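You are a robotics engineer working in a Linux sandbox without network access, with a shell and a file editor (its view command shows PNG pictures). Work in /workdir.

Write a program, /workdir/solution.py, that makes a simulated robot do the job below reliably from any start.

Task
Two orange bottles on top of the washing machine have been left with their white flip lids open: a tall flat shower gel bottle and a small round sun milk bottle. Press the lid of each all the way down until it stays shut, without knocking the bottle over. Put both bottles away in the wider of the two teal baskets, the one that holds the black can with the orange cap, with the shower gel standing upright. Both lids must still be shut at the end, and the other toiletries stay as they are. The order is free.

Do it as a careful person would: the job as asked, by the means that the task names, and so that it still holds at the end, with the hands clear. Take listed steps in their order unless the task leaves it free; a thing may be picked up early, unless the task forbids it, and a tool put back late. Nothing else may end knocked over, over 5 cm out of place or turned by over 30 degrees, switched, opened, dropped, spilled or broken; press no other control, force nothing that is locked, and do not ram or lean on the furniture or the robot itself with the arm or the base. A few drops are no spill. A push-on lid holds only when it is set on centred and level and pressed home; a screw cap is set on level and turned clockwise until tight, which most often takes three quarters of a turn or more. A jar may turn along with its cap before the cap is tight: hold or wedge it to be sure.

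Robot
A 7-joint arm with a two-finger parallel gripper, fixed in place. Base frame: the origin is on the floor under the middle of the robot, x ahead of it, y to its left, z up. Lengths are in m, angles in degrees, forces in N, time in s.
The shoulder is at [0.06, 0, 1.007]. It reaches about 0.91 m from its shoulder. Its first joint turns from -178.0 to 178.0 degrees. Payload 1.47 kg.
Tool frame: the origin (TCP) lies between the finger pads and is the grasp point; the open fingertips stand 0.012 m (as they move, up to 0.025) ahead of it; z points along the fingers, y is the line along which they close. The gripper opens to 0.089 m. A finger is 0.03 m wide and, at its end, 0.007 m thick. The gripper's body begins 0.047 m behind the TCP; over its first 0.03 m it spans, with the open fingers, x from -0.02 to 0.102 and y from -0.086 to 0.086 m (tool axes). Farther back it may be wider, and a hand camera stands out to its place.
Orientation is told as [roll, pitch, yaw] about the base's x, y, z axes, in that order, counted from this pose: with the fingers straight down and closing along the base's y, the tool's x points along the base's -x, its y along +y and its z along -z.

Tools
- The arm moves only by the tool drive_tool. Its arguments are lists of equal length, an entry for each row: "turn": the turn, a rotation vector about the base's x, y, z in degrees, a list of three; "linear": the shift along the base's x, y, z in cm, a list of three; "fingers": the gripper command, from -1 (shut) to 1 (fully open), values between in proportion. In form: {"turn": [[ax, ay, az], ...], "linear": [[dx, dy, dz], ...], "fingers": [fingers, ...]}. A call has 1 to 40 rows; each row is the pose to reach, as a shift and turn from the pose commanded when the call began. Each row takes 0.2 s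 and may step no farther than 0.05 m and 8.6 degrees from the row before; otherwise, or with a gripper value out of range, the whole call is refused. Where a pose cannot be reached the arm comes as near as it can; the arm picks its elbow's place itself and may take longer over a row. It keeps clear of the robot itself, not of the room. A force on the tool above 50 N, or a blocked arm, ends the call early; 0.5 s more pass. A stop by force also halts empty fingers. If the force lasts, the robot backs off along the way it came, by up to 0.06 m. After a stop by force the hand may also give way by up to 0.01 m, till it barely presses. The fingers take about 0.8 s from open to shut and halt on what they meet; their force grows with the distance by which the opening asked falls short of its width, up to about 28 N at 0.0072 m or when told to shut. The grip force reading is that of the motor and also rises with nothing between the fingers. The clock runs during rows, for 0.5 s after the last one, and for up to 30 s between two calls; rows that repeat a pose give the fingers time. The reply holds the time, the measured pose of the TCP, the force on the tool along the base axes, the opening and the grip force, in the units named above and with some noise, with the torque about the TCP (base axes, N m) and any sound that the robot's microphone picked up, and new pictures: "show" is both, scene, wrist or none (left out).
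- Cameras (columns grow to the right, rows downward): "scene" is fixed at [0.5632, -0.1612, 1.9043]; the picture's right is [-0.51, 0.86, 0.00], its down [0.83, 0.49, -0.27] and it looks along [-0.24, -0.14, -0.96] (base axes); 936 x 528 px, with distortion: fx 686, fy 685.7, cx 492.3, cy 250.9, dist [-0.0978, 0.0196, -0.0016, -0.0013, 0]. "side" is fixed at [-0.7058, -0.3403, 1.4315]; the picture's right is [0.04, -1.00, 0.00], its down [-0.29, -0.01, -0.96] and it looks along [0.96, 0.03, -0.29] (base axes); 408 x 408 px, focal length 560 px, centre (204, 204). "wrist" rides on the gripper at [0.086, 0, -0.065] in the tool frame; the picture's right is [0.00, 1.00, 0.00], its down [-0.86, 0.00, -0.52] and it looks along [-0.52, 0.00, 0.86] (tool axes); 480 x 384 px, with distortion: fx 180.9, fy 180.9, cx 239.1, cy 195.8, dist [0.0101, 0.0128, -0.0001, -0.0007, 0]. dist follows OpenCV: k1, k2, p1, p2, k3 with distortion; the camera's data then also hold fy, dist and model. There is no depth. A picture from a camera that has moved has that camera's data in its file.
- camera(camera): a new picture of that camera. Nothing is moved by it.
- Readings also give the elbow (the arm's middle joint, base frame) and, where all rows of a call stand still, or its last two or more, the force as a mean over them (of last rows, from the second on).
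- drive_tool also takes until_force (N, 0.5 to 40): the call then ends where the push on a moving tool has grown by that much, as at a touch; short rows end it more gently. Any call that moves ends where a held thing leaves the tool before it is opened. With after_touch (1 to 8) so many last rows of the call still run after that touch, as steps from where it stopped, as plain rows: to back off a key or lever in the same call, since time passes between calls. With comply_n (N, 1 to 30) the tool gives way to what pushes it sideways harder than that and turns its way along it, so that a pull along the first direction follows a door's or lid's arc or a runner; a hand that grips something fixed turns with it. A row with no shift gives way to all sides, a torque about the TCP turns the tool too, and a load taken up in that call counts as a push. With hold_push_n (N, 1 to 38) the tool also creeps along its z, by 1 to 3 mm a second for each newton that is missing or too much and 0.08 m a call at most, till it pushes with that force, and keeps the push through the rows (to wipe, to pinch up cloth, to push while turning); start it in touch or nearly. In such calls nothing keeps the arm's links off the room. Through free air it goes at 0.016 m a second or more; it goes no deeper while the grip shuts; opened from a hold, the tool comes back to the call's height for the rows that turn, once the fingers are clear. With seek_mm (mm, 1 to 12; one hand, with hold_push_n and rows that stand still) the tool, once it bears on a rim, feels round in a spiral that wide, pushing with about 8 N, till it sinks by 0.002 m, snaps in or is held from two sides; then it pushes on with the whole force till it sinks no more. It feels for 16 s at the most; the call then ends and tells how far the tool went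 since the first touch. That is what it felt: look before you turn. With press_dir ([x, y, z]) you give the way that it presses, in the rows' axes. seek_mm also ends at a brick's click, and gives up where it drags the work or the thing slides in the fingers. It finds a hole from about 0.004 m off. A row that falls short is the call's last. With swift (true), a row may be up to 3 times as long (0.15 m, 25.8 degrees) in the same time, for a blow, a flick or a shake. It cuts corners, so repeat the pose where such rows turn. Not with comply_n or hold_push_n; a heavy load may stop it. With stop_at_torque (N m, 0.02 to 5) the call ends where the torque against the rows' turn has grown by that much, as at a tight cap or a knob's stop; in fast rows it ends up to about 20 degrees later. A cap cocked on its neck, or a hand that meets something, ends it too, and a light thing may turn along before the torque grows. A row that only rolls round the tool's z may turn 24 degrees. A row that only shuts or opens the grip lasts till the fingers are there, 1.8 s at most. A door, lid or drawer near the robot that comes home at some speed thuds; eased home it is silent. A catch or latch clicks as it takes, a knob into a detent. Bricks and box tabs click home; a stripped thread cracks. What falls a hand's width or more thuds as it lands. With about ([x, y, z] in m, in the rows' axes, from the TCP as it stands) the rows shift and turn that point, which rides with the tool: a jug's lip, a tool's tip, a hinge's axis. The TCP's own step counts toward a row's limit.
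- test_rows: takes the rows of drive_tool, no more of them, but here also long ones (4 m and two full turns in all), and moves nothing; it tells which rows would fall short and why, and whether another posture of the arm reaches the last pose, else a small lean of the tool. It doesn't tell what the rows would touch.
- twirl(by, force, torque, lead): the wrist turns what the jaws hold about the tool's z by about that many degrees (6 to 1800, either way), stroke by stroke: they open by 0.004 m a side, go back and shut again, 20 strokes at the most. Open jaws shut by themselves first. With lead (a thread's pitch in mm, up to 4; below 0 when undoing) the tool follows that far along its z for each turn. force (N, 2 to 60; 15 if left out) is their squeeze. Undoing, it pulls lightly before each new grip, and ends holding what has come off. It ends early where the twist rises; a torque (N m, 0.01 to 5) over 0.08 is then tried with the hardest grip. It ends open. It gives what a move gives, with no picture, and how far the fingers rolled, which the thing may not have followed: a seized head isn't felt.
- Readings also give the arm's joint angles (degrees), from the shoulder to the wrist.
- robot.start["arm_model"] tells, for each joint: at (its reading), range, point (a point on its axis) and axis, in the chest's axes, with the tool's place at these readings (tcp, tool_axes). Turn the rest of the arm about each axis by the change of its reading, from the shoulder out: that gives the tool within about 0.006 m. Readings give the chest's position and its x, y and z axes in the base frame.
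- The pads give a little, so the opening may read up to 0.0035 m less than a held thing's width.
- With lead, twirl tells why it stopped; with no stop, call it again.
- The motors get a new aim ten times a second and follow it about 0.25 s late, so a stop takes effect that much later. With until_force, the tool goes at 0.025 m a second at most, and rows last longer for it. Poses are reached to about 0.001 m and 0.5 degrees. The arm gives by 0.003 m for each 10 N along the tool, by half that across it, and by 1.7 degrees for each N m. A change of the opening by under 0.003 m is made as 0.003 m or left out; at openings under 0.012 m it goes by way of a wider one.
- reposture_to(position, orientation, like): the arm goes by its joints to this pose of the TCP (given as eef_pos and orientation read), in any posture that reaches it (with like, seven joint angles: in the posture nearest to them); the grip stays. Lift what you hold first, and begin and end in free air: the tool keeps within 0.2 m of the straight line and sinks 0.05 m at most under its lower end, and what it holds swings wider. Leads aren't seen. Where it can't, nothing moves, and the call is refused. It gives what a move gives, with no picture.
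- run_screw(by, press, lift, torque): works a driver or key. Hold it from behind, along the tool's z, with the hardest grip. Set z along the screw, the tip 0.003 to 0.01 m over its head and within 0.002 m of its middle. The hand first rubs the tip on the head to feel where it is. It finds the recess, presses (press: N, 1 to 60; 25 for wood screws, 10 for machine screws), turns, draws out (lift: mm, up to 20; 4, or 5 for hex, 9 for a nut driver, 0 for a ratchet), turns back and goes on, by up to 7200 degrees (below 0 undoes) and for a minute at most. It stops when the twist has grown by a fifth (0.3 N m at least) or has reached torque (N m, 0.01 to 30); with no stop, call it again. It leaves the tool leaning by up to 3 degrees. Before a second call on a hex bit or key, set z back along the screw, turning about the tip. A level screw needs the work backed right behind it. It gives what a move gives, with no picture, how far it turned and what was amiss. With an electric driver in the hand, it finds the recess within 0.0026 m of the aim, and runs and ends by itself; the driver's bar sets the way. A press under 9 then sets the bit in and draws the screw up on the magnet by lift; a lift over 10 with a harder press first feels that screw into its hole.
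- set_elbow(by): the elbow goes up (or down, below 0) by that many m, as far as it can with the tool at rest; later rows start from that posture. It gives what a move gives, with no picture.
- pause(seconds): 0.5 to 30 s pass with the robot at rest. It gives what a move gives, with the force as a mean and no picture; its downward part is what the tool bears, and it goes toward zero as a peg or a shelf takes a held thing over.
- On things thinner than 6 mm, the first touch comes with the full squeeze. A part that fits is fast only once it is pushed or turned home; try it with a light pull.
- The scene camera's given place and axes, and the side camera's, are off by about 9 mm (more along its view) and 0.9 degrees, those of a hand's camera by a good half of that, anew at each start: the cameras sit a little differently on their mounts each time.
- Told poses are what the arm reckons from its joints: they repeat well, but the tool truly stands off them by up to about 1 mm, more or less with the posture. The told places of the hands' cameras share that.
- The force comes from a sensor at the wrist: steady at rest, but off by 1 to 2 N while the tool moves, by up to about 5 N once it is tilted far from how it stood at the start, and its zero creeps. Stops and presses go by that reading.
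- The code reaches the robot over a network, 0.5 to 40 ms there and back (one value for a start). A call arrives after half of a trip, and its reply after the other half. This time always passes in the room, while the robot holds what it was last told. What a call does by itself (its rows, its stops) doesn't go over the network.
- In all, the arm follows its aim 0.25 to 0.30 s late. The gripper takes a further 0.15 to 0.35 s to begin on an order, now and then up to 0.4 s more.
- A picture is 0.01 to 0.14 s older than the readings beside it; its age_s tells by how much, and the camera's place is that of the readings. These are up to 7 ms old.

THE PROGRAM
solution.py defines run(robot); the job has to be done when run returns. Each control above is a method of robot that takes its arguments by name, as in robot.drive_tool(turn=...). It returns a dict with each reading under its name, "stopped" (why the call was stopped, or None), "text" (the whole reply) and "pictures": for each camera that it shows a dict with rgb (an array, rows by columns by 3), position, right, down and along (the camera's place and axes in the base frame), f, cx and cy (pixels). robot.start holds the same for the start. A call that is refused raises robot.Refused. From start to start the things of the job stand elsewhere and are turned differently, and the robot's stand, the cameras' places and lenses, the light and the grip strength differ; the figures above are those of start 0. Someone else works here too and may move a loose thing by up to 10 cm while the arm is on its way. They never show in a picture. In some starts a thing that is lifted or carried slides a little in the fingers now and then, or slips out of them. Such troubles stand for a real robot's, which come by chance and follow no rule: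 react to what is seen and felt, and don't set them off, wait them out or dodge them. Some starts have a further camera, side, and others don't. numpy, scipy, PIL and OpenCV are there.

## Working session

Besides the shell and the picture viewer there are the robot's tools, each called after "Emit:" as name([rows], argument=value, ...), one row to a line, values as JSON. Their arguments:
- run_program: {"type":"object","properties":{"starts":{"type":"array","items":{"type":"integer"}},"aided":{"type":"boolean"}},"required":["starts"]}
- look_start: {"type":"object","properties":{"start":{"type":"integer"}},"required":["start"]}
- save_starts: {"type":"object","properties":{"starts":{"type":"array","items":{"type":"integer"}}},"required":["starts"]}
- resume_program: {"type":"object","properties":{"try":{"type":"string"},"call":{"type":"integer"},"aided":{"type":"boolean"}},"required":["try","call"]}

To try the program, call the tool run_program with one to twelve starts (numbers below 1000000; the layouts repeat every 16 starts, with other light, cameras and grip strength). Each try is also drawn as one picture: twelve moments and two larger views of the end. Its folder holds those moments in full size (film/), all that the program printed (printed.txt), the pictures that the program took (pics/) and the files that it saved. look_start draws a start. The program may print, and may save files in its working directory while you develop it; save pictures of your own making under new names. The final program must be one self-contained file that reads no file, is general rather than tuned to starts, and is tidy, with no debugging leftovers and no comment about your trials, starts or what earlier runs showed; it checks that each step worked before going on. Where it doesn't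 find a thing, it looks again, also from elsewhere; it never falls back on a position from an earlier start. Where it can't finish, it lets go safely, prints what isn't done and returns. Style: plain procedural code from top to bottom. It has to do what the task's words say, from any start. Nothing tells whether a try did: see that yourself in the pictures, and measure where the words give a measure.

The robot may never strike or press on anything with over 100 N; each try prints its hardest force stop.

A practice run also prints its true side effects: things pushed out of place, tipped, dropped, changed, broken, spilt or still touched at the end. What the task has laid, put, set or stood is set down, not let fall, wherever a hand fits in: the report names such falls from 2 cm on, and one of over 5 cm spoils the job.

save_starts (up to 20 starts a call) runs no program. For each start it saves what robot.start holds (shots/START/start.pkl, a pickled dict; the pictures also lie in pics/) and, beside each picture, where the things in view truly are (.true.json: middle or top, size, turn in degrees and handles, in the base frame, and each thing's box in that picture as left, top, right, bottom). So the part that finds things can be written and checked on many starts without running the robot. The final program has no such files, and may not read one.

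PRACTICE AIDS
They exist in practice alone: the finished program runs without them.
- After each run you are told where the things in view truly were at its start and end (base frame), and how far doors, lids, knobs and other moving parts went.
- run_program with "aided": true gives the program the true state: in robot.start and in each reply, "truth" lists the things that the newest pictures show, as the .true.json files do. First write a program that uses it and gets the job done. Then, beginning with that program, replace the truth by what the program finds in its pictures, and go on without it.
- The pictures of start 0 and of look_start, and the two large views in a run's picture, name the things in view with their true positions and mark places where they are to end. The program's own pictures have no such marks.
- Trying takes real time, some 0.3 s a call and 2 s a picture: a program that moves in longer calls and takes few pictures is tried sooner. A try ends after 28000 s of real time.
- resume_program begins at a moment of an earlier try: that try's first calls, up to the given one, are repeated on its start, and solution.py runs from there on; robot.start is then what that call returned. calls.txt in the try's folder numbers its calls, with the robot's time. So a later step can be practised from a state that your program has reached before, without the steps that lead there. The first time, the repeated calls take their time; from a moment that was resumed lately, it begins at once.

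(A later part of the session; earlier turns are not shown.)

```bash
cd /workdir/dev; wc -l main.py; sed -n 1,420p main.py
```

```text
1318 main.py
"""Shut the flip lids of the two orange bottles and stand both in the wide teal basket.

A pose of the tool is the array [x, y, z, lean about x, lean about y, yaw], in m and degrees.
"""
import cv2
import numpy as np
from scipy import ndimage
from scipy.spatial.transform import Rotation

# The robot
UP = np.array([0.0, 0.0, 1.0])
FINGERS_DOWN = np.diag([-1.0, 1.0, -1.0])
SHOULDER = np.array([0.06, 0.0, 1.007])
OPEN = 0.0888
# Points on an open finger's outline as the wrist camera sees it, with the way out of the finger.
FINGER_OUTLINE = np.array(
    [(0.015, y, 0.0114, 1, 0, 1) for y in (0.0465, 0.048, 0.0495)]
    + [(x, 0.045, 0.012, 0, -1, 0) for x in (0.008, 0.002, -0.004)]
    + [(-0.015, 0.045, z, -1, -1, 0) for z in (0.002, -0.006, -0.014)]
    + [(0.015, 0.0518, z, 0, 1, 0) for z in (0.008, 0.005)])

# Heights of the washing machine, the wide basket's floor and rim, and the tallest toiletries
TOP, FLOOR, RIM, TALLEST = 0.85, 0.856, 0.972, 1.05
WIDE, NARROW = (0.266, 0.246), (0.28, 0.2)

# A bottle's x runs along its hinge, and its lid shuts toward -y. Body and lid are stacks of
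# (height, half width, half depth); the body is free of print from its fourth level up.
# "holds" are heights of the TCP above its foot for carrying it, the surest first, and "handles"
# are heights at which it can be taken when it has fallen over.
# The lotion is only in the way. Its "lid" is its pump, from which a thin spout stands out.
GEL = dict(name="shower gel", colour="orange", squareness=2.6,
           body=[(0, 0.035, 0.0175), (0.01, 0.036, 0.0185), (0.085, 0.036, 0.0185),
                 (0.11, 0.0335, 0.017), (0.134, 0.0288, 0.014), (0.147, 0.0223, 0.0125)],
           cap=(0.023, 0.0128), hinge=0.163, overhang=-0.001,
           lid=[(-0.001, 0.022, 0.0105), (0.0105, 0.022, 0.0105)],
           pinch=0.044, release=0.046, holds=(0.139, 0.151, 0.163), handles=(0.05, 0.09, 0.12, 0.155))
MILK = dict(name="sun milk", colour="orange", squareness=2.0,
            body=[(0, 0.018, 0.018), (0.005, 0.019, 0.019), (0.04, 0.019, 0.019),
                  (0.049, 0.0175, 0.0175), (0.058, 0.015, 0.015), (0.067, 0.012, 0.012)],
            cap=(0.0125, 0.0125), hinge=0.083, overhang=-0.0005,
            lid=[(0, 0.0115, 0.0115), (0.01, 0.0115, 0.0115)],
            pinch=0.024, release=0.037, holds=(0.09,), handles=(0.014, 0.035, 0.075))
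LOTION = dict(name="lotion", colour="pink", squareness=2.0,
              body=[(0, 0.026, 0.026), (0.005, 0.027, 0.027), (0.09, 0.027, 0.027),
                    (0.105, 0.027, 0.027), (0.125, 0.022, 0.022), (0.142, 0.014, 0.014)],
              cap=(0.014, 0.014), hinge=0.187, overhang=0,
              lid=[(0, 0.014, 0.014), (0.01, 0.014, 0.014)])
SPOUT_LENGTH, SPOUT_HEIGHT = 0.043, 0.19
LID_THICKNESS, LID_RADIUS = 0.0115, 0.012
LID_OPEN, LID_HALF = 100, 50
# How far a bottle may be found tipped, in degrees
STANDING, LYING, LEANING = (0,), (90,), (25, 45, 65, 85, 110)
# A lid that only rests on its catch stands higher than this above its hinge.
LATCHED_BELOW = 0.0132

# The map: cells of the plane around the robot, and levels above it
CELL = 0.004
PLANE = np.stack(np.meshgrid(np.arange(-0.1, 1.0, CELL), np.arange(-1.0, 1.0, CELL),
                             indexing="ij"), -1)
LEVELS = np.arange(FLOOR + 0.004, TALLEST + 0.01, 0.005)


# ---------------------------------------------------------------- geometry

def turn(vector):
    return Rotation.from_rotvec(vector, degrees=True).as_matrix()


def heading(angle):
    return np.array([np.cos(np.radians(angle)), np.sin(np.radians(angle)), 0.0])


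def bearing(place):
    return np.degrees(np.arctan2(place[1] - SHOULDER[1], place[0] - SHOULDER[0]))


def ramp(value, low, high):
    return np.clip((value - low) / (high - low), 0, 1)


def grid(*spans):
    return np.stack(np.meshgrid(*spans, indexing="ij"), -1).reshape(-1, len(spans))


def outside(xy, size, yaw, corner=0.04):
    """How far points lie outside a rounded rectangle about the origin; below 0 inside it."""
    d = np.abs(xy @ turn(yaw * UP)[:2, :2]) - np.array(size) / 2 + corner
    return np.linalg.norm(np.maximum(d, 0), axis=-1) + np.minimum(d.max(-1), 0) - corner


def cells(points):
    index = np.rint((points[..., :2] - PLANE[0, 0]) / CELL).astype(int)
    return index[..., 0].clip(0, PLANE.shape[0] - 1), index[..., 1].clip(0, PLANE.shape[1] - 1)


def cells_near(xy, distance):
    return np.linalg.norm(PLANE - xy, axis=-1) < distance


def cells_among(points):
    hull = cv2.convexHull(np.stack(cells(points)[::-1], -1).astype(np.int32))
    return cv2.fillConvexPoly(np.zeros(PLANE.shape[:2], np.uint8), hull, 1)


def rings(levels, squareness):
    angles = np.radians(np.arange(0, 360, 15))
    ring = np.c_[np.cos(angles), np.sin(angles)]
    ring /= np.linalg.norm(ring, squareness, axis=1, keepdims=True)
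    return np.concatenate([np.c_[ring * (w, d), np.full(len(ring), h)] for h, w, d in levels])


def standing(kind, xy, z, yaw):
    """A bottle: its middle, what it rests on, its turn, how far it tips and how its lid stands."""
    return dict(kind=kind, xy=np.array(xy, float), z=z, yaw=yaw, tip=0, lid=0, latched=False)


def size_at(kind, height):
    """The half width and half depth of a bottle at heights above its foot."""
    levels, widths, depths = np.array(kind["body"][1:] + [(kind["hinge"], *kind["cap"])]).T
    return np.interp(height, levels, widths), np.interp(height, levels, depths)


def bottle_frame(bottle):
    """The middle of a bottle's foot, and its axes."""
    axes = turn(bottle["yaw"] * UP) @ turn([-bottle["tip"], 0, 0])
    foot = bottle["xy"] - axes[:2, 2] * bottle["kind"]["hinge"] / 2
    return np.r_[foot, bottle["z"] - axes[2, 1] * bottle["kind"]["body"][1][2]], axes


def bottle_parts(bottle):
    """Points on a bottle's body, on the unprinted part of that, on its cap and on its lid."""
    kind = bottle["kind"]
    body, cap, hinge, squareness = kind["body"], kind["cap"], kind["hinge"], kind["squareness"]
    lid = rings(kind["lid"], squareness) - [0, LID_RADIUS + kind["overhang"], 0]
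    parts = [rings(body, squareness), rings(body[3:], squareness),
             rings([(body[-1][0], *cap), (hinge - 0.001, *cap)], squareness),
             lid @ turn([-bottle["lid"], 0, 0]).T + [0, LID_RADIUS, hinge]]
    foot, axes = bottle_frame(bottle)
    return [part @ axes.T + foot for part in parts]


def hinge_of(bottle):
    """A standing bottle's hinge, and the level direction in which its lid shuts."""
    forward = np.cross(heading(bottle["yaw"]), UP)
    return bottle_frame(bottle)[0] - LID_RADIUS * forward + bottle["kind"]["hinge"] * UP, forward


def axes_of(pose):
    return turn([pose[3], pose[4], 0]) @ turn(pose[5] * UP) @ FINGERS_DOWN


def pose_of(place, axes):
    """The pose with these tool axes, its yaw counted so that the last joint need not wrap."""
    pivot = np.cross(-UP, axes[:, 2])
    sine = np.linalg.norm(pivot)
    lean = pivot / max(sine, 1e-9) * np.degrees(np.arctan2(sine, -axes[2, 2]))
    level = turn(-lean) @ axes @ FINGERS_DOWN
    yaw = np.degrees(np.arctan2(level[1, 0], level[0, 0]))
    return np.r_[place, lean[:2], bearing(place) + (yaw - bearing(place)) % 360]


def upright(xy, z, yaw):
    return np.r_[xy, z, 0, 0, yaw]


def at_height(pose, z):
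    return np.r_[pose[:2], z, pose[3:]]


def raised(pose, rise):
    return at_height(pose, pose[2] + rise)


def backed_off(pose, distance):
    return np.r_[pose[:3] - distance * axes_of(pose)[:, 2], pose[3:]]


def in_reach(pose, spare=0.0):
    """Whether the arm's wrist can get behind this pose with the elbow still a little bent."""
    along = axes_of(pose)[:, 2]
    wrist = pose[:3] - 0.2468 * along - SHOULDER
    ahead = wrist @ along
    return np.hypot(ahead, np.linalg.norm(wrist - ahead * along) - 0.076) < 0.635 + spare


def roll_is_free(pose):
    return 25 < pose[5] - bearing(pose) < 335


def within_reach(pose, about=0.0):
    """The pose, leaning outward as far as reach asks, about a point so far along the tool."""
    axes = axes_of(pose)
    centre = pose[:3] + about * axes[:, 2]
    leaned = pose
    for angle in np.arange(0.5, 45, 0.5):
        if in_reach(leaned):
            break
        tilted = turn(np.cross(heading(bearing(pose)), UP) * angle) @ axes
        leaned = pose_of(centre - about * tilted[:, 2], tilted)
        leaned[5] = pose[5] + (leaned[5] - pose[5] + 180) % 360 - 180
    return leaned


def tip_ahead(opening):
    """How far the fingertips stand ahead of the TCP; they swing forward as they shut."""
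    return np.sqrt(0.055 ** 2 - (opening / 2 - 0.0089) ** 2) - 0.03


def hand_points(opening):
    """Points on the fingers, knuckles, gripper body, camera and wrist, in the tool's axes."""
    tip, half = tip_ahead(opening), opening / 2
    knuckle_y = np.interp(opening, [0, 0.044, OPEN], [0.052, 0.072, 0.087])
    knuckle_z = np.interp(opening, [0, 0.044, OPEN], [-0.04, -0.052, -0.072])
    side = [grid(np.linspace(-0.015, 0.015, 4), [half, half + 0.007], [tip]),
            grid(np.linspace(-0.015, 0.015, 4), [half + 0.013], [tip - 0.01, tip - 0.044])]
    side += [grid([-0.012, 0, 0.012], [y], [z]) for y, z in
             np.linspace([half + 0.02, tip - 0.044], [knuckle_y, knuckle_z], 5)]
    side = np.concatenate(side)
    return np.concatenate([
        side, side * [1, -1, 1],
        grid(np.linspace(-0.028, 0.028, 5), np.linspace(-0.052, 0.052, 9), [-0.047]),
        grid([-0.037, 0.037], np.linspace(-0.052, 0.052, 7), np.linspace(-0.07, -0.15, 4)),
        grid([-0.056], [-0.02, 0, 0.02], [-0.077, -0.115]),
        grid(np.linspace(0.05, 0.11, 5), [-0.016, 0, 0.016], [-0.06, -0.1]),
        grid([-0.05, 0, 0.05], [-0.05, 0, 0.05], np.linspace(-0.17, -0.3, 5))])


def hand_at(pose, opening):
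    return hand_points(opening) @ axes_of(pose).T + pose[:3]


# ---------------------------------------------------------------- pictures

def make_view(picture, pose=None):
    """A picture with its camera and maps of the colours that matter; pose for a wrist picture."""
    rgb = cv2.GaussianBlur(picture["rgb"].astype(np.float32), (0, 0), 0.6)
    pixels = rgb.reshape(-1, 3)[::7] + 1
    greys = pixels[np.ptp(pixels, axis=1) < 0.25 * pixels.max(1)]
    if len(greys):
        rgb /= greys.mean(0) / greys.mean()
    view = dict(picture, pose=pose, position=np.array(picture["position"], float),
                axes=np.array([picture["right"], picture["down"], picture["along"]], float).T,
                brightness=rgb.mean(2), white=rgb.min(2) / np.percentile(rgb[::4, ::4].min(2), 90))
    r, g, b = cv2.split(rgb)
    warmth, hue = (r - b) / (r + b + 15), (g - b) / np.maximum(r - b, 1)
    view["orange"] = ramp(warmth, 0.18, 0.42) * ramp(hue, 0.1, 0.22) * ramp(hue, 0.66, 0.56)
    view["pink"] = (ramp((r - g) / (r + g + 15), 0.06, 0.14) * ramp(warmth, 0.02, 0.06)
                    * ramp((b - g) / np.maximum(r - g, 1), 0.1, 0.25))
    r, g, b = cv2.split(cv2.GaussianBlur(rgb, (0, 0), 1.0))
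    view["teal"] = (ramp((b - r) / (b + r + 6), 0.1, 0.22)
                    * ramp((g - r) / np.maximum(b - r, 1), 0.42, 0.55))
    return view


def project(view, points):
    local = (points - view["position"]) @ view["axes"]
    depth = np.maximum(local[..., 2], 0.01)
    x, y = np.clip(local[..., 0] / depth, -1.8, 1.8), np.clip(local[..., 1] / depth, -1.8, 1.8)
    k1, k2, p1, p2, k3 = view.get("dist", np.zeros(5))
    r2 = x * x + y * y
    scale = 1 + r2 * (k1 + r2 * (k2 + r2 * k3))
    column = x * scale + 2 * p1 * x * y + p2 * (r2 + 2 * x * x)
    row = y * scale + 2 * p2 * x * y + p1 * (r2 + 2 * y * y)
    return np.stack([view["cx"] + view["f"] * column,
                     view["cy"] + view.get("fy", view["f"]) * row], -1)


def sample(image, pixels):
    flat = pixels.reshape(-1, 2)
    values = ndimage.map_coordinates(image, [flat[:, 1], flat[:, 0]], order=1, mode="nearest")
    return values.reshape(pixels.shape[:-1])


def in_sight(view, pixels):
    """Whether these pixels lie in the picture and clear of the hand."""
    rows, columns = view["brightness"].shape
    if view["pose"] is not None:
        rows = project(view, view["pose"][:3] + axes_of(view["pose"]) @ [0.015, 0, 0.012])[1]
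    return ((pixels > 0) & (pixels < [columns - 1, rows - 1])).all(-1)


def colour_at(view, colour, points):
    """The colour's strength where the points show, and whether they show."""
    pixels = project(view, points)
    seen = in_sight(view, pixels)
    return sample(view[colour], pixels) * seen, seen


def mount_shift(views):
    """How far the wrist camera sits off its told place, in tool axes, from the open fingers."""
    view = views[0]
    tcp, axes = view["pose"][:3], axes_of(view["pose"])
    image = np.log(np.mean([v["brightness"] for v in views], axis=0) + 5)
    outline = np.r_[FINGER_OUTLINE, FINGER_OUTLINE * [1, -1, 1, 1, -1, 1]]
    best = np.zeros(3)
    for step, count in ((0.0015, 16), (0.0003, 6)):
        shifts = best + grid(*[np.arange(-count, count + 1) * step] * 3)
        points, outward = outline[:, :3] - shifts[:, None], outline[:, 3:] * (0.0005 + step / 2)
        beside, on = [sample(image, project(view, tcp + (points + side * outward) @ axes.T))
                      for side in (1, -1)]
        best = shifts[np.minimum(beside - on, 0.8).mean(1).argmax()]
    return best


def from_above(views, colour, z):
    """Per cell of the map at this height: the colour summed over the views, and their number."""
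    points = np.dstack([PLANE, np.full(PLANE.shape[:2], z)])
    return np.sum([colour_at(view, colour, points) for view in views], axis=0, dtype=np.float32)


def colour_peaks(views, colour, z, allowed, least):
    """Places where the views agree on the colour at this height, the clearest first."""
    strength = cv2.GaussianBlur(from_above(views, colour, z)[0] / len(views), (0, 0), 3)
    peak = (strength == cv2.dilate(strength, np.ones((9, 9)))) & (strength > least) & allowed
    return PLANE[peak][np.argsort(-strength[peak])]


# ---------------------------------------------------------------- finding bottles

def window(view, points, margin):
    pixels, size = project(view, points), np.array(view["orange"].shape[::-1])
    low = np.clip(pixels.min(0) - margin, 0, size - 2).astype(int)
    return low, np.clip(pixels.max(0) + margin, low + 2, size).astype(int)


def silhouette(view, points, box):
    low, high = box
    fine = np.zeros(3 * (high - low)[::-1], np.uint8)
    corners = (((project(view, points) - low) * 3 + 1) * 16).round().astype(np.int32)
    cv2.fillConvexPoly(fine, cv2.convexHull(corners), 255, cv2.LINE_8, 4)
    return cv2.resize(fine, fine.shape[::-1] // np.int32(3), interpolation=cv2.INTER_AREA) / 255


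def colour_bounds(view, colour, parts, box):
    """The colour seen in a window, and the least and the most of it that this bottle would show."""
    body, plain, cap, lid = [silhouette(view, part, box) for part in parts]
    least, most = [cv2.GaussianBlur(shown * (1 - cap) * (1 - lid), (0, 0), 0.8)
                   for shown in (plain, body)]
    (left, top), (right, bottom) = box
    return view[colour][top:bottom, left:right], least, most


def likeness(views, bottle):
    """For each view, from 0 to 1, how well its colour agrees with the bottle."""
    parts, colour, scores = bottle_parts(bottle), bottle["kind"]["colour"], []
    for view in views:
        seen, least, most = colour_bounds(view, colour, parts, window(view, parts[0], 4))
        wanted = 0.35 * least + 0.65 * most
        scores.append(2 * (wanted * seen).sum() / ((wanted ** 2 + seen ** 2).sum() + 10))
    return np.array(scores)


def refine(views, bottle):
    """The bottle, shifted and turned until its outline lies on its colour in all views."""
    colour, turnable = bottle["kind"]["colour"], bottle["kind"] is GEL or bottle["tip"] > 0
    boxes = [window(view, bottle_parts(bottle)[0], 8) for view in views]
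    freedoms = np.eye(5)[:2 + turnable if bottle["tip"] in STANDING + LYING else 5]

    def moved(change):
        return dict(bottle, xy=bottle["xy"] + 0.001 * change[:2], yaw=bottle["yaw"] + 2 * change[2],
                    tip=max(bottle["tip"] + 2 * change[3], 0), z=bottle["z"] + 0.001 * change[4])

    def misfit(change):
        parts = bottle_parts(moved(change))
        bounds = [colour_bounds(view, colour, parts, box) for view, box in zip(views, boxes)]
        return np.concatenate([(seen - seen.clip(*limits)).ravel() for seen, *limits in bounds])

    change = np.zeros(5)
    for _ in range(8):
        slopes = np.array([misfit(change + d) - misfit(change - d) for d in freedoms / 2])
        step = np.linalg.solve(slopes @ slopes.T + np.eye(len(slopes)) / 2, slopes @ misfit(change))
        change -= step @ freedoms / max(1, np.abs(step).max() / 5)
        if np.abs(step).max() < 0.05:
            break
    found = moved(change)
    return dict(found, likeness=likeness(views, found).mean())


def edge_support(view, points):
    """How much of the outline of a convex part runs along edges of the picture, from -1 to 1."""
    hull = cv2.convexHull(project(view, points).astype(np.float32))[:, 0]
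    hull = np.r_[hull, hull[:1]]
    length = np.r_[0, np.cumsum(np.linalg.norm(np.diff(hull, axis=0), axis=1))]
    stations = np.linspace(0, length[-1], 48, endpoint=False)
    outline = np.transpose([np.interp(stations, length, side) for side in hull.T])
    along = np.roll(outline, -1, 0) - np.roll(outline, 1, 0)
    along *= 1.1 / (np.linalg.norm(along, axis=1, keepdims=True) + 1e-9)
    across = along[:, ::-1] * [1, -1]
    a, b, c, d = np.log(sample(view["brightness"], outline + [across, -across, along, -along]) + 10)
    return (np.tanh((np.abs(a - b) - np.abs(c - d)) / 0.06) * in_sight(view, outline)).mean()


def best_lid(views, bottle, yaws, angle):
    """The edges' best support for a lid at this angle, and the bottle's turn that gives it."""
    lids = [bottle_parts(dict(bottle, yaw=yaw, lid=angle))[3] for yaw in yaws]
    return max(zip([np.mean([edge_support(view, lid) for view in views]) for lid in lids], yaws))


def with_lid(views, bottle):
    """The bottle with its lid as the views show it; in doubt the lid is as it was last known."""
    yaws = bottle["yaw"] + np.arange(0, 360, 180 if bottle["kind"] is GEL else 3)
    options = {angle: best_lid(views, bottle, yaws, angle) for angle in (LID_OPEN, LID_HALF)}
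    options[0] = 0.3, bottle["yaw"]
    lid = max(options, key=lambda angle: options[angle][0] + 0.1 * (angle == bottle["lid"]))
    return dict(bottle, lid=lid, yaw=options[lid][1], latched=bottle["latched"] and lid == 0)


def spout_ways(views, lotion):
    """The ways that the lotion's spout may point: those in which every view shows white."""
    ways = np.arange(0, 360, 6)
    spouts = np.r_[lotion["xy"], TOP + SPOUT_HEIGHT] + np.array(
        [np.outer(np.linspace(0.02, 0.036, 6), heading(way)) for way in ways])
    white, seen = np.moveaxis([colour_at(view, "white", spouts) for view in views], 1, 0)
    dark = (ramp(white, 0.8, 0.35) * seen).sum((0, 2)) / (seen.sum((0, 2)) + 1)
    return ways[dark < dark.min() + 0.03]


def bottles_like(views, kind, allowed, z=TOP, tips=STANDING):
    """What looks like this bottle in the allowed cells, the likeliest first."""
    turns = grid(range(0, 360, 20), tips)
```

```bash
cd /workdir/dev; sed -n 420,880p main.py
```

```text
    turns = grid(range(0, 360, 20), tips)
    if tips is STANDING:
        turns = grid(range(0, 180, 30) if kind is GEL else [0], tips)
    middle = z + kind["hinge"] * (0.55 if tips is STANDING else 0.2)
    found = []
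    for xy in colour_peaks(views, kind["colour"], middle, allowed, 0.05)[:4]:
        options = [dict(standing(kind, xy, z, yaw), tip=tip) for yaw, tip in turns]
        bottle = max(options, key=lambda option: likeness(views, option).mean())
        for flip in (0,) if tips is STANDING else (0, 180):
            turned = dict(bottle, yaw=bottle["yaw"] + flip)
            found.append(refine(views, refine(views, turned)))
    found = [bottle for bottle in found if allowed[cells(bottle["xy"])]]
    return sorted(found, key=lambda bottle: -bottle["likeness"])


# ---------------------------------------------------------------- finding baskets and free room

def find_basket(views, size, allowed=True, yaws=range(0, 180, 5)):
    """The teal rim of this size in the allowed cells that the views show best."""
    total, count = from_above(views, "teal", RIM)
    teal = (2 * total - count) / np.maximum(count, 1)
    span = np.arange(-52, 53) * CELL
    offsets, found = grid(span, span).reshape(len(span), len(span), 2), []
    for yaw in yaws:
        distance = outside(offsets, size, yaw)
        on, beside = [np.exp(-((distance + d) / 0.006) ** 2) for d in (0.007, -0.007)]
        score = cv2.filter2D(teal, -1, (on / on.sum() - beside / beside.sum()) / 2) * allowed
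        peak = cells_near(PLANE.reshape(-1, 2)[score.argmax()], 0.01)
        weight = np.maximum(score - 0.9 * score.max(), 0) * peak
        xy = (PLANE * weight[..., None]).sum((0, 1)) / max(weight.sum(), 1e-9)
        found.append(dict(xy=xy, yaw=yaw, size=size, score=score.max(), contents=None))
    return max(found, key=lambda basket: basket["score"])


def basket_moved(view, basket):
    known, best = [find_basket([view], WIDE, cells_near(basket["xy"], distance), [basket["yaw"]])
                   for distance in (0.008, 0.13)]
    return best["score"] > 0.3 and known["score"] < 0.6 * best["score"]


def from_rim(basket, xy=PLANE):
    return outside(xy - basket["xy"], basket["size"], basket["yaw"])


def contents_of(views, basket):
    """The height of what stands in each cell of the basket: wherever teal shows, nothing is."""
    inner = from_rim(basket) < -0.018
    solid, top = np.zeros(inner.sum(), bool), np.zeros(inner.sum())
    for z in LEVELS:
        points = np.c_[PLANE[inner], np.full(len(top), z)]
        free, witnesses = np.zeros(len(top), bool), 0
        for view in views:
            teal, seen = colour_at(view, "teal", points)
            eye = view["position"]
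            at_rim = eye + (points - eye) * (eye[2] - RIM) / (eye[2] - z)
            seen &= from_rim(basket, at_rim[:, :2]) < -0.008
            free |= seen & (teal > 0.6)
            witnesses = witnesses + seen
        solid = ~free & (solid | (witnesses >= 3) | (z == LEVELS[0]))
        top[solid] = z + 0.005
    heights = np.zeros(inner.shape)
    heights[inner] = top
    wall = np.interp(from_rim(basket), [-0.018, -0.009], [FLOOR + 0.01, RIM], left=0)
    return np.maximum(ndimage.median_filter(heights, 3), wall)


def height_map(scene, but=None):
    """The height of everything known on the washing machine, but for one bottle."""
    heights = np.zeros(PLANE.shape[:2])
    for basket in filter(None, (scene["narrow"], scene["wide"])):
        handles = outside(PLANE - basket["xy"], (basket["size"][0] + 0.06, 0.11), basket["yaw"])
        heights = np.maximum(heights, (handles < 0) * RIM)
        if basket["contents"] is None:
            heights[from_rim(basket) < 0.01] = TALLEST
        else:
            heights = np.where(from_rim(basket) < 0, basket["contents"], heights)
    for bottle in scene["bottles"].values():
        if bottle["kind"] is not but:
            for part in bottle_parts(bottle):
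                heights = np.maximum(heights, cells_among(part) * part[:, 2].max())
        for way in bottle.get("spouts", []):
            spout = grid([0, SPOUT_LENGTH], [-0.003, 0.003]) @ turn(way * UP)[:2, :2].T
            heights[cells_among(bottle["xy"] + spout) > 0] = TOP + SPOUT_HEIGHT + 0.005
    return heights


def room_from(heights):
    """For each level and cell the level distance to the nearest thing; below 0 inside one."""
    def distance(mask):
        return cv2.distanceTransform(mask.astype(np.uint8), cv2.DIST_L2, 5).clip(0, 25) * CELL
    return np.array([distance(heights <= z) - distance(heights > z) - CELL / 2 for z in LEVELS])


def clearance(room, points):
    """The least room that a set of points has, for one set or many."""
    level = (np.searchsorted(LEVELS, points[..., 2] - 0.006) - 1).clip(0)
    return room[(level, *cells(points))].min(-1)


def lift_needed(heights, points):
    """How far a set of points has to rise to pass well over everything, for one set or many."""
    grown = cv2.dilate(heights, cv2.getStructuringElement(cv2.MORPH_ELLIPSE, (7, 7)))
    return (np.maximum(grown[cells(points)] + 0.028, TOP + 0.02) - points[..., 2]).max(-1)


# ---------------------------------------------------------------- moving

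def here(arm):
    now = arm["now"]
    axes = Rotation.from_euler("xyz", now["orientation"], degrees=True).as_matrix() @ FINGERS_DOWN
    return pose_of(np.array(now["eef_pos"]), axes)


def drive(arm, shifts, turns=None, **options):
    """One call of rows, from the pose last commanded."""
    arm["now"] = arm["robot"].drive_tool(
        linear=(100 * np.array(shifts, float)).tolist(),
        turn=np.array(np.zeros((len(shifts), 3)) if turns is None else turns).tolist(),
        fingers=[float(2 * arm["opening"] / OPEN - 1)] * len(shifts), **options)
    return arm["now"]


def follow(arm, poses, tolerance=0.005, **options):
    """Drive through poses, one a row. True if a touch that was asked for ended the way."""
    retries = 4
    while poses:
        start, part = here(arm), poses[:40]
        turns = [Rotation.from_matrix(axes_of(pose) @ axes_of(start).T).as_rotvec(degrees=True)
                 for pose in part]
        stop = drive(arm, [pose[:3] - start[:3] for pose in part], turns, **options)["stopped"]
        if stop and "left the tool" in stop:
            raise RuntimeError("it slipped out of the fingers")
        if stop and "until_force" in options:
            return True
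        if stop:
            raise RuntimeError("the arm was stopped on its way")
        end = here(arm)
        misses = [max(np.linalg.norm(end[:3] - pose[:3]),
                      0.1 * np.abs(axes_of(end) - axes_of(pose)).max()) for pose in part]
        arrived = misses[-1] < tolerance
        if not arrived and (retries == 0 or np.linalg.norm(arm["now"]["ft_force"]) > 8):
            raise RuntimeError("the arm fell short of its aim")
        poses, retries = poses[len(part) if arrived else np.argmin(misses):], retries - (not arrived)
    return False


def move(arm, *targets, step=0.04, about=0.0, **options):
    """Go straight from target to target, leaning where the reach asks for it."""
    poses = [here(arm)]
    for target in targets:
        start = poses[-1]
        fewest = max(np.linalg.norm((target - start)[:3]) / step,
                     np.linalg.norm((target - start)[3:]) / 6.5)
        for count in range(int(fewest) + 1, int(fewest) + 40):
            leg = [within_reach(pose, about) for pose in np.linspace(start, target, count + 1)[1:]]
            steps = np.diff([start] + leg, axis=0)
            if (np.linalg.norm(steps[:, :3], axis=1).max() < 0.045
                    and np.linalg.norm(steps[:, 3:], axis=1).max() < 7.2):
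                break
        poses += leg
    return follow(arm, poses[1:] + poses[-1:], **options)


def raise_elbow(arm):
    """Bring the elbow back up when it has swung out to the side."""
    joints = arm["now"]["joint angles"]
    if abs(joints[2]) > 35:
        move(arm, at_height(here(arm), max(here(arm)[2], TALLEST + 0.09)))
        pose = here(arm)
        like = [bearing(pose), joints[1], 0, joints[3], 0, joints[5], 180 + bearing(pose) - pose[5]]
        arm["now"] = arm["robot"].reposture_to(
            position=arm["now"]["eef_pos"], orientation=arm["now"]["orientation"],
            like=[float(angle) for angle in like])


def travel(arm, target, opening):
    """Take the empty hand up, over everything, and down to the target."""
    start, target = here(arm), within_reach(target)
    z = max(TALLEST + 0.015 + pose[2] - hand_at(pose, 0)[:, 2].min() for pose in (start, target))
    if start[2] < z - 0.01:
        move(arm, at_height(start, z), tolerance=0.02)
    arm["opening"] = opening
    move(arm, at_height(target, max(z, target[2])), tolerance=0.02)
    raise_elbow(arm)
    if np.linalg.norm(here(arm)[:3] - target[:3]) > 0.003:
        move(arm, target)


def grip(arm, opening):
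    arm["opening"] = opening
    return drive(arm, np.zeros((2, 3)))["gripper_width"]


def look(arm):
    pose = here(arm)
    view = make_view(arm["robot"].camera(camera="wrist")["pictures"]["wrist"], pose)
    if arm["mount"] is not None:
        view["position"] += axes_of(pose) @ arm["mount"]
    return view


def look_from(arm, poses):
    """Wrist views from these poses, the nearer end first. The first ones place the camera."""
    if np.abs(poses[0] - here(arm)).sum() > np.abs(poses[-1] - here(arm)).sum():
        poses = poses[::-1]
    views = []
    for pose in poses:
        travel(arm, pose, OPEN)
        views.append(look(arm))
    if arm["mount"] is None:
        arm["mount"] = mount_shift(views)
        for view in views:
            view["position"] += axes_of(view["pose"]) @ arm["mount"]
    return views


def look_around(arm, xy):
    return look_from(arm, [upright(xy, TALLEST + 0.045, bearing(xy) + roll)
                           for roll in (60, 140, 220, 300)])


def look_from_afar(arm):
    return [make_view(arm["robot"].camera(camera="scene")["pictures"]["scene"])]


# ---------------------------------------------------------------- taking stock

def sweep_places():
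    return [SHOULDER[:2] + radius * heading(way * angle)[:2]
            for radius, way in ((0.55, 1), (0.38, -1)) for angle in range(-75, 80, 30)]


def survey_basket(arm, scene):
    """Look into the wide basket from six places for its rim and for what stands in it."""
    for _ in range(3):
        old = scene["wide"]
        centre, along = old["xy"], turn(old["yaw"] * UP)[:2, :2]
        yaw = bearing(centre) + 180
        eyes = centre + np.array([(-0.07, -0.08), (0, -0.08), (0.08, -0.08),
                                  (0.08, 0.08), (0, 0.08), (-0.07, 0.08)]) @ along.T
        views = look_from(arm, [upright(eye + 0.086 * heading(yaw)[:2], 1.14, yaw) for eye in eyes])
        near = cells_near(centre, 0.15)
        wide = find_basket(views, WIDE, near)
        wide = scene["wide"] = find_basket(views, WIDE, near, wide["yaw"] + np.arange(-3, 4))
        if wide["score"] > 0.5 and np.linalg.norm(wide["xy"] - centre) < 0.05:
            wide.update(contents=contents_of(views, wide), views=views)
            if old["contents"] is not None and np.linalg.norm(wide["xy"] - centre) < 0.004:
                # A bottle in the basket hides floor that was seen to be free before it came.
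                for bottle in scene["bottles"].values():
                    near = cells_near(bottle["xy"], 0.07) & (from_rim(wide, bottle["xy"]) < 0)
                    wide["contents"][near] = np.minimum(wide["contents"], old["contents"])[near]
            return
    scene["wide"] = None
    raise RuntimeError("the wide basket is not where it seemed to be")


def find_baskets(arm, scene, sweep):
    """Find both baskets by the scene camera, or by a sweep of the wrist camera, and then closely."""
    if sweep:
        views = look_from(arm, [upright(xy, 1.25, bearing(xy) + 180) for xy in sweep_places()])
    else:
        views = look_from_afar(arm)
    wide = find_basket(views, WIDE)
    if wide["score"] < 0.42:
        raise RuntimeError("the wide basket does not show")
    narrow = find_basket(views, NARROW, from_rim(wide) > 0.07)
    scene["wide"], scene["narrow"] = wide, narrow if narrow["score"] > 0.25 else None
    survey_basket(arm, scene)
    narrow["xy"] += scene["wide"]["xy"] - wide["xy"]


def free_top(scene, kind):
    """The cells within reach where this bottle may be, beside the baskets and the other bottles."""
    allowed = cells_near(SHOULDER[:2], 0.88)
    for basket in filter(None, (scene["narrow"], scene["wide"])):
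        allowed &= from_rim(basket) > 0
    for other in scene["bottles"].values():
        if kind is MILK and other["kind"] is GEL:
            allowed &= ~cells_near(other["xy"], 0.035)
    return allowed


def note_neighbours(arm, scene, views, kind):
    """Note where the lotion and the other orange bottle stand, if they show in a new place."""
    for other in (LOTION, MILK) if kind is GEL else (LOTION,):
        found = bottles_like(views, other, free_top(scene, other))
        if not found or found[0]["likeness"] < 0.55:
            continue
        seen, known = found[0], scene["bottles"].get(other["name"])
        if known is not None and np.linalg.norm(seen["xy"] - known["xy"]) < 0.012:
            continue
        if other is LOTION:
            closer = views + look_around(arm, seen["xy"])
            seen = refine(closer, seen)
            seen["spouts"] = spout_ways(closer, seen)
        else:
            seen = with_lid(views, dict(seen, lid=LID_OPEN))
        scene["bottles"][other["name"]] = seen
        scene["stands"].append(seen["xy"])


def places_to_look(arm, scene, kind):
    """Where the bottle last was, where the scene camera sees it, then everywhere within reach."""
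    if kind["name"] in scene["bottles"]:
        yield scene["bottles"][kind["name"]]["xy"]
    views = look_from_afar(arm)
    rough = [bottle for tips in (STANDING, LYING)
             for bottle in bottles_like(views, kind, free_top(scene, kind), TOP, tips)[:1]]
    for bottle in sorted(rough, key=lambda b: 0.001 * b["tip"] - b["likeness"]):
        yield bottle["xy"]
    if kind["name"] in scene["before"]:
        yield from scene["wide"]["xy"] + grid([-0.05, 0.05], [0.05, -0.05])
    yield from sweep_places()


def showed_before(views, bottle):
    """Whether earlier views already had orange where this bottle seems to be."""
    foot, axes = bottle_frame(bottle)
    spine = foot + np.outer(np.linspace(0.15, 0.7, 8), bottle["kind"]["hinge"] * axes[:, 2])
    orange, seen = np.sum([colour_at(view, "orange", spine) for view in views], axis=(0, 2))
    return orange >= 0.4 * seen


def recognise(views, scene, kind):
    """The bottle as the views show it best. In the basket only what was not there before counts."""
    top, inside = free_top(scene, kind), from_rim(scene["wide"]) < 0
    before, found = scene["before"].get(kind["name"]), []
    searches = [(top, TOP, STANDING), (inside, FLOOR, STANDING), (top, TOP, LYING),
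                (top, TOP, LEANING)] + [(inside, FLOOR + up, LEANING) for up in (0, 0.05, 0.1)]
    for allowed, z, tips in searches:
        if allowed is inside and before is None:
            continue
        for bottle in bottles_like(views, kind, allowed, z, tips):
            if allowed is top or not showed_before(before, bottle):
                found.append((bottle["likeness"] - 0.02 * len(tips), len(found), bottle))
        if found and max(found)[0] > 0.76:
            break
    return max(found)[2] if found else None


def hover(scene, bottle, yaw, opening):
    """A pose as close above the bottle as its neighbours allow."""
    pose = within_reach(upright(bottle["xy"], bottle["z"] + bottle["kind"]["hinge"] + 0.075, yaw))
    lift = lift_needed(height_map(scene, bottle["kind"]), hand_at(pose, opening))
    return within_reach(raised(pose, max(0, lift - 0.01)))


def study_lid(arm, scene, views, bottle):
    """The standing bottle with its lid, from more and closer views unless it is still latched."""
    known = scene["bottles"].get(bottle["kind"]["name"], dict(bottle, lid=LID_OPEN))
    yaw = known["yaw"]
    if bottle["kind"] is GEL:
        yaw += (bottle["yaw"] - yaw + 90) % 180 - 90
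    bottle = dict(bottle, yaw=yaw, lid=known["lid"], latched=known["latched"])
    if not with_lid(views, bottle)["latched"]:
        views = views + look_from(arm, [hover(scene, bottle, bearing(bottle["xy"]) + roll, OPEN)
                                        for roll in (40, 110, 180, 250, 320)])
    return refine(views, with_lid(views, refine(views, bottle)))


def find_bottle(arm, scene, kind):
    """Look around the bottle for its place, its turn and the state of its lid; None if it is gone."""
    for xy in places_to_look(arm, scene, kind):
        for _ in range(3):
            views = look_around(arm, xy)
            bottle = recognise(views, scene, kind)
            if bottle is None or bottle["likeness"] < 0.45:
                break
            centred, xy = np.linalg.norm(bottle["xy"] - xy) < 0.045, bottle["xy"]
            if centred and np.sort(likeness(views, bottle))[1] > 0.66:
                known = scene["bottles"].setdefault(kind["name"], dict(bottle, lid=LID_OPEN))
                known["xy"] = xy
                note_neighbours(arm, scene, views, kind)
                if bottle["tip"] > 0:
                    known.update(z=bottle["z"], yaw=bottle["yaw"], tip=bottle["tip"])
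                    return bottle
                if bottle["z"] == TOP:
                    scene["stands"].append(xy)
                bottle = scene["bottles"][kind["name"]] = study_lid(arm, scene, views, bottle)
                return bottle
    return None


def look_closely(arm, scene, bottle, yaw, opening):
    """From just above the bottle, make sure that it still stands where it was seen."""
    pose = hover(scene, bottle, yaw, opening)
    if np.linalg.norm(here(arm)[:2] - pose[:2]) < 0.06 and abs(here(arm)[5] - yaw) < 30:
        move(arm, at_height(here(arm), max(here(arm)[2], pose[2])), pose)
    else:
        travel(arm, pose, opening)
    seen = refine([look(arm)], bottle)
    if seen["likeness"] < 0.65 or np.linalg.norm(seen["xy"] - bottle["xy"]) > 0.007:
        raise RuntimeError("it no longer stands where it was seen")
    return dict(bottle, xy=(bottle["xy"] + seen["xy"]) / 2)


def hand_poses(scene, bottle, yaws, height, opening):
    """The poses over the bottle, at this height above its foot, that leave the hand most room."""
    room, away = room_from(height_map(scene, bottle["kind"])), bearing(bottle["xy"])
    poses = [within_reach(upright(bottle["xy"], bottle["z"] + height, away + (yaw - away) % 360))
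             for yaw in yaws]
    free = [clearance(room, hand_at(pose, opening)) if roll_is_free(pose) else 0 for pose in poses]
    enough = max(0.002, min(max(free) - 0.002, 0.02))
    return [pose for pose, gap in zip(poses, free) if gap >= enough]


# ---------------------------------------------------------------- shutting a lid

def swing_poses(bottle, lean, flip):
    """Poses that pinch the open lid by its sides and carry it about its hinge to half shut."""
    hinge, forward = hinge_of(bottle)
    axis = np.cross(UP, forward)
    axes = turn(axis * lean) @ turn((bottle["yaw"] + 90 + flip) * UP) @ FINGERS_DOWN
    along = axes[:, 2]
    middle = turn(-axis * LID_OPEN) @ (LID_RADIUS * forward + LID_THICKNESS / 2 * UP)
    tips = middle + 0.006 * along + 0.005 * np.cross(axis, along)
    tcp = tips - tip_ahead(bottle["kind"]["pinch"]) * along
    swings = [turn(axis * angle) for angle in np.linspace(0, LID_OPEN - LID_HALF, 15)]
    return [pose_of(hinge + swing @ tcp, swing @ axes) for swing in swings]


def swings_for(room, bottle):
    """Rows of (merit, lean, side) for the swings that are in reach and leave the hand room."""
    outward, rated = heading(bearing(bottle["xy"])), []
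    for lean, flip in grid(range(-70, 35, 5), [0, 180]):
        poses = swing_poses(bottle, lean, flip)[::7]
        poses += [backed_off(poses[0], 0.035), backed_off(poses[-1], 0.035)]
        if all(in_reach(pose) and roll_is_free(pose) for pose in poses):
            free = min(clearance(room, hand_at(pose, bottle["kind"]["pinch"] + 0.02))
                       for pose in poses)
            # Pointing far outward, the tool comes in line with the forearm, which slows the arm.
            in_line = ramp(max(axes_of(pose)[:, 2] @ outward for pose in poses), 0.4, 1)
            if free > 0.003:
                rated.append((min(free, 0.025) - 0.0003 * abs(lean + 25) - 0.02 * in_line,
                              lean, flip))
    return rated


def swing_lid(arm, scene, bottle):
    """Bring the lid to half shut while bearing down a little, which keeps the bottle on its foot."""
    width = bottle["kind"]["pinch"]
    swings = swings_for(room_from(height_map(scene, bottle["kind"])), bottle)
    poses = swing_poses(bottle, *max(swings)[1:])
    look_closely(arm, scene, bottle, poses[0][5], width + 0.02)
    before = backed_off(poses[0], 0.035)
    move(arm, at_height(before, max(before[2], here(arm)[2])), before)
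    if move(arm, poses[0], until_force=3) or abs(grip(arm, width - 0.006) - width) > 0.003:
        raise RuntimeError("its lid did not come between the fingers")
    poses = [raised(pose, -sink) for pose, sink in zip(poses, np.linspace(0.002, 0.0034, 15))]
    follow(arm, poses[:1] * 2 + poses, tolerance=0.008)
    grip(arm, width + 0.02)
    move(arm, backed_off(poses[-1], 0.04))


def over_lid(bottle, yaw, ahead, above):
    """The pose that has the shut fingertips so far ahead of the hinge and so far above it."""
    hinge, forward = hinge_of(bottle)
    return upright((hinge + ahead * forward)[:2], hinge[2] + above + tip_ahead(0), yaw)


def feel_lid(arm, bottle, yaw, ahead):
```

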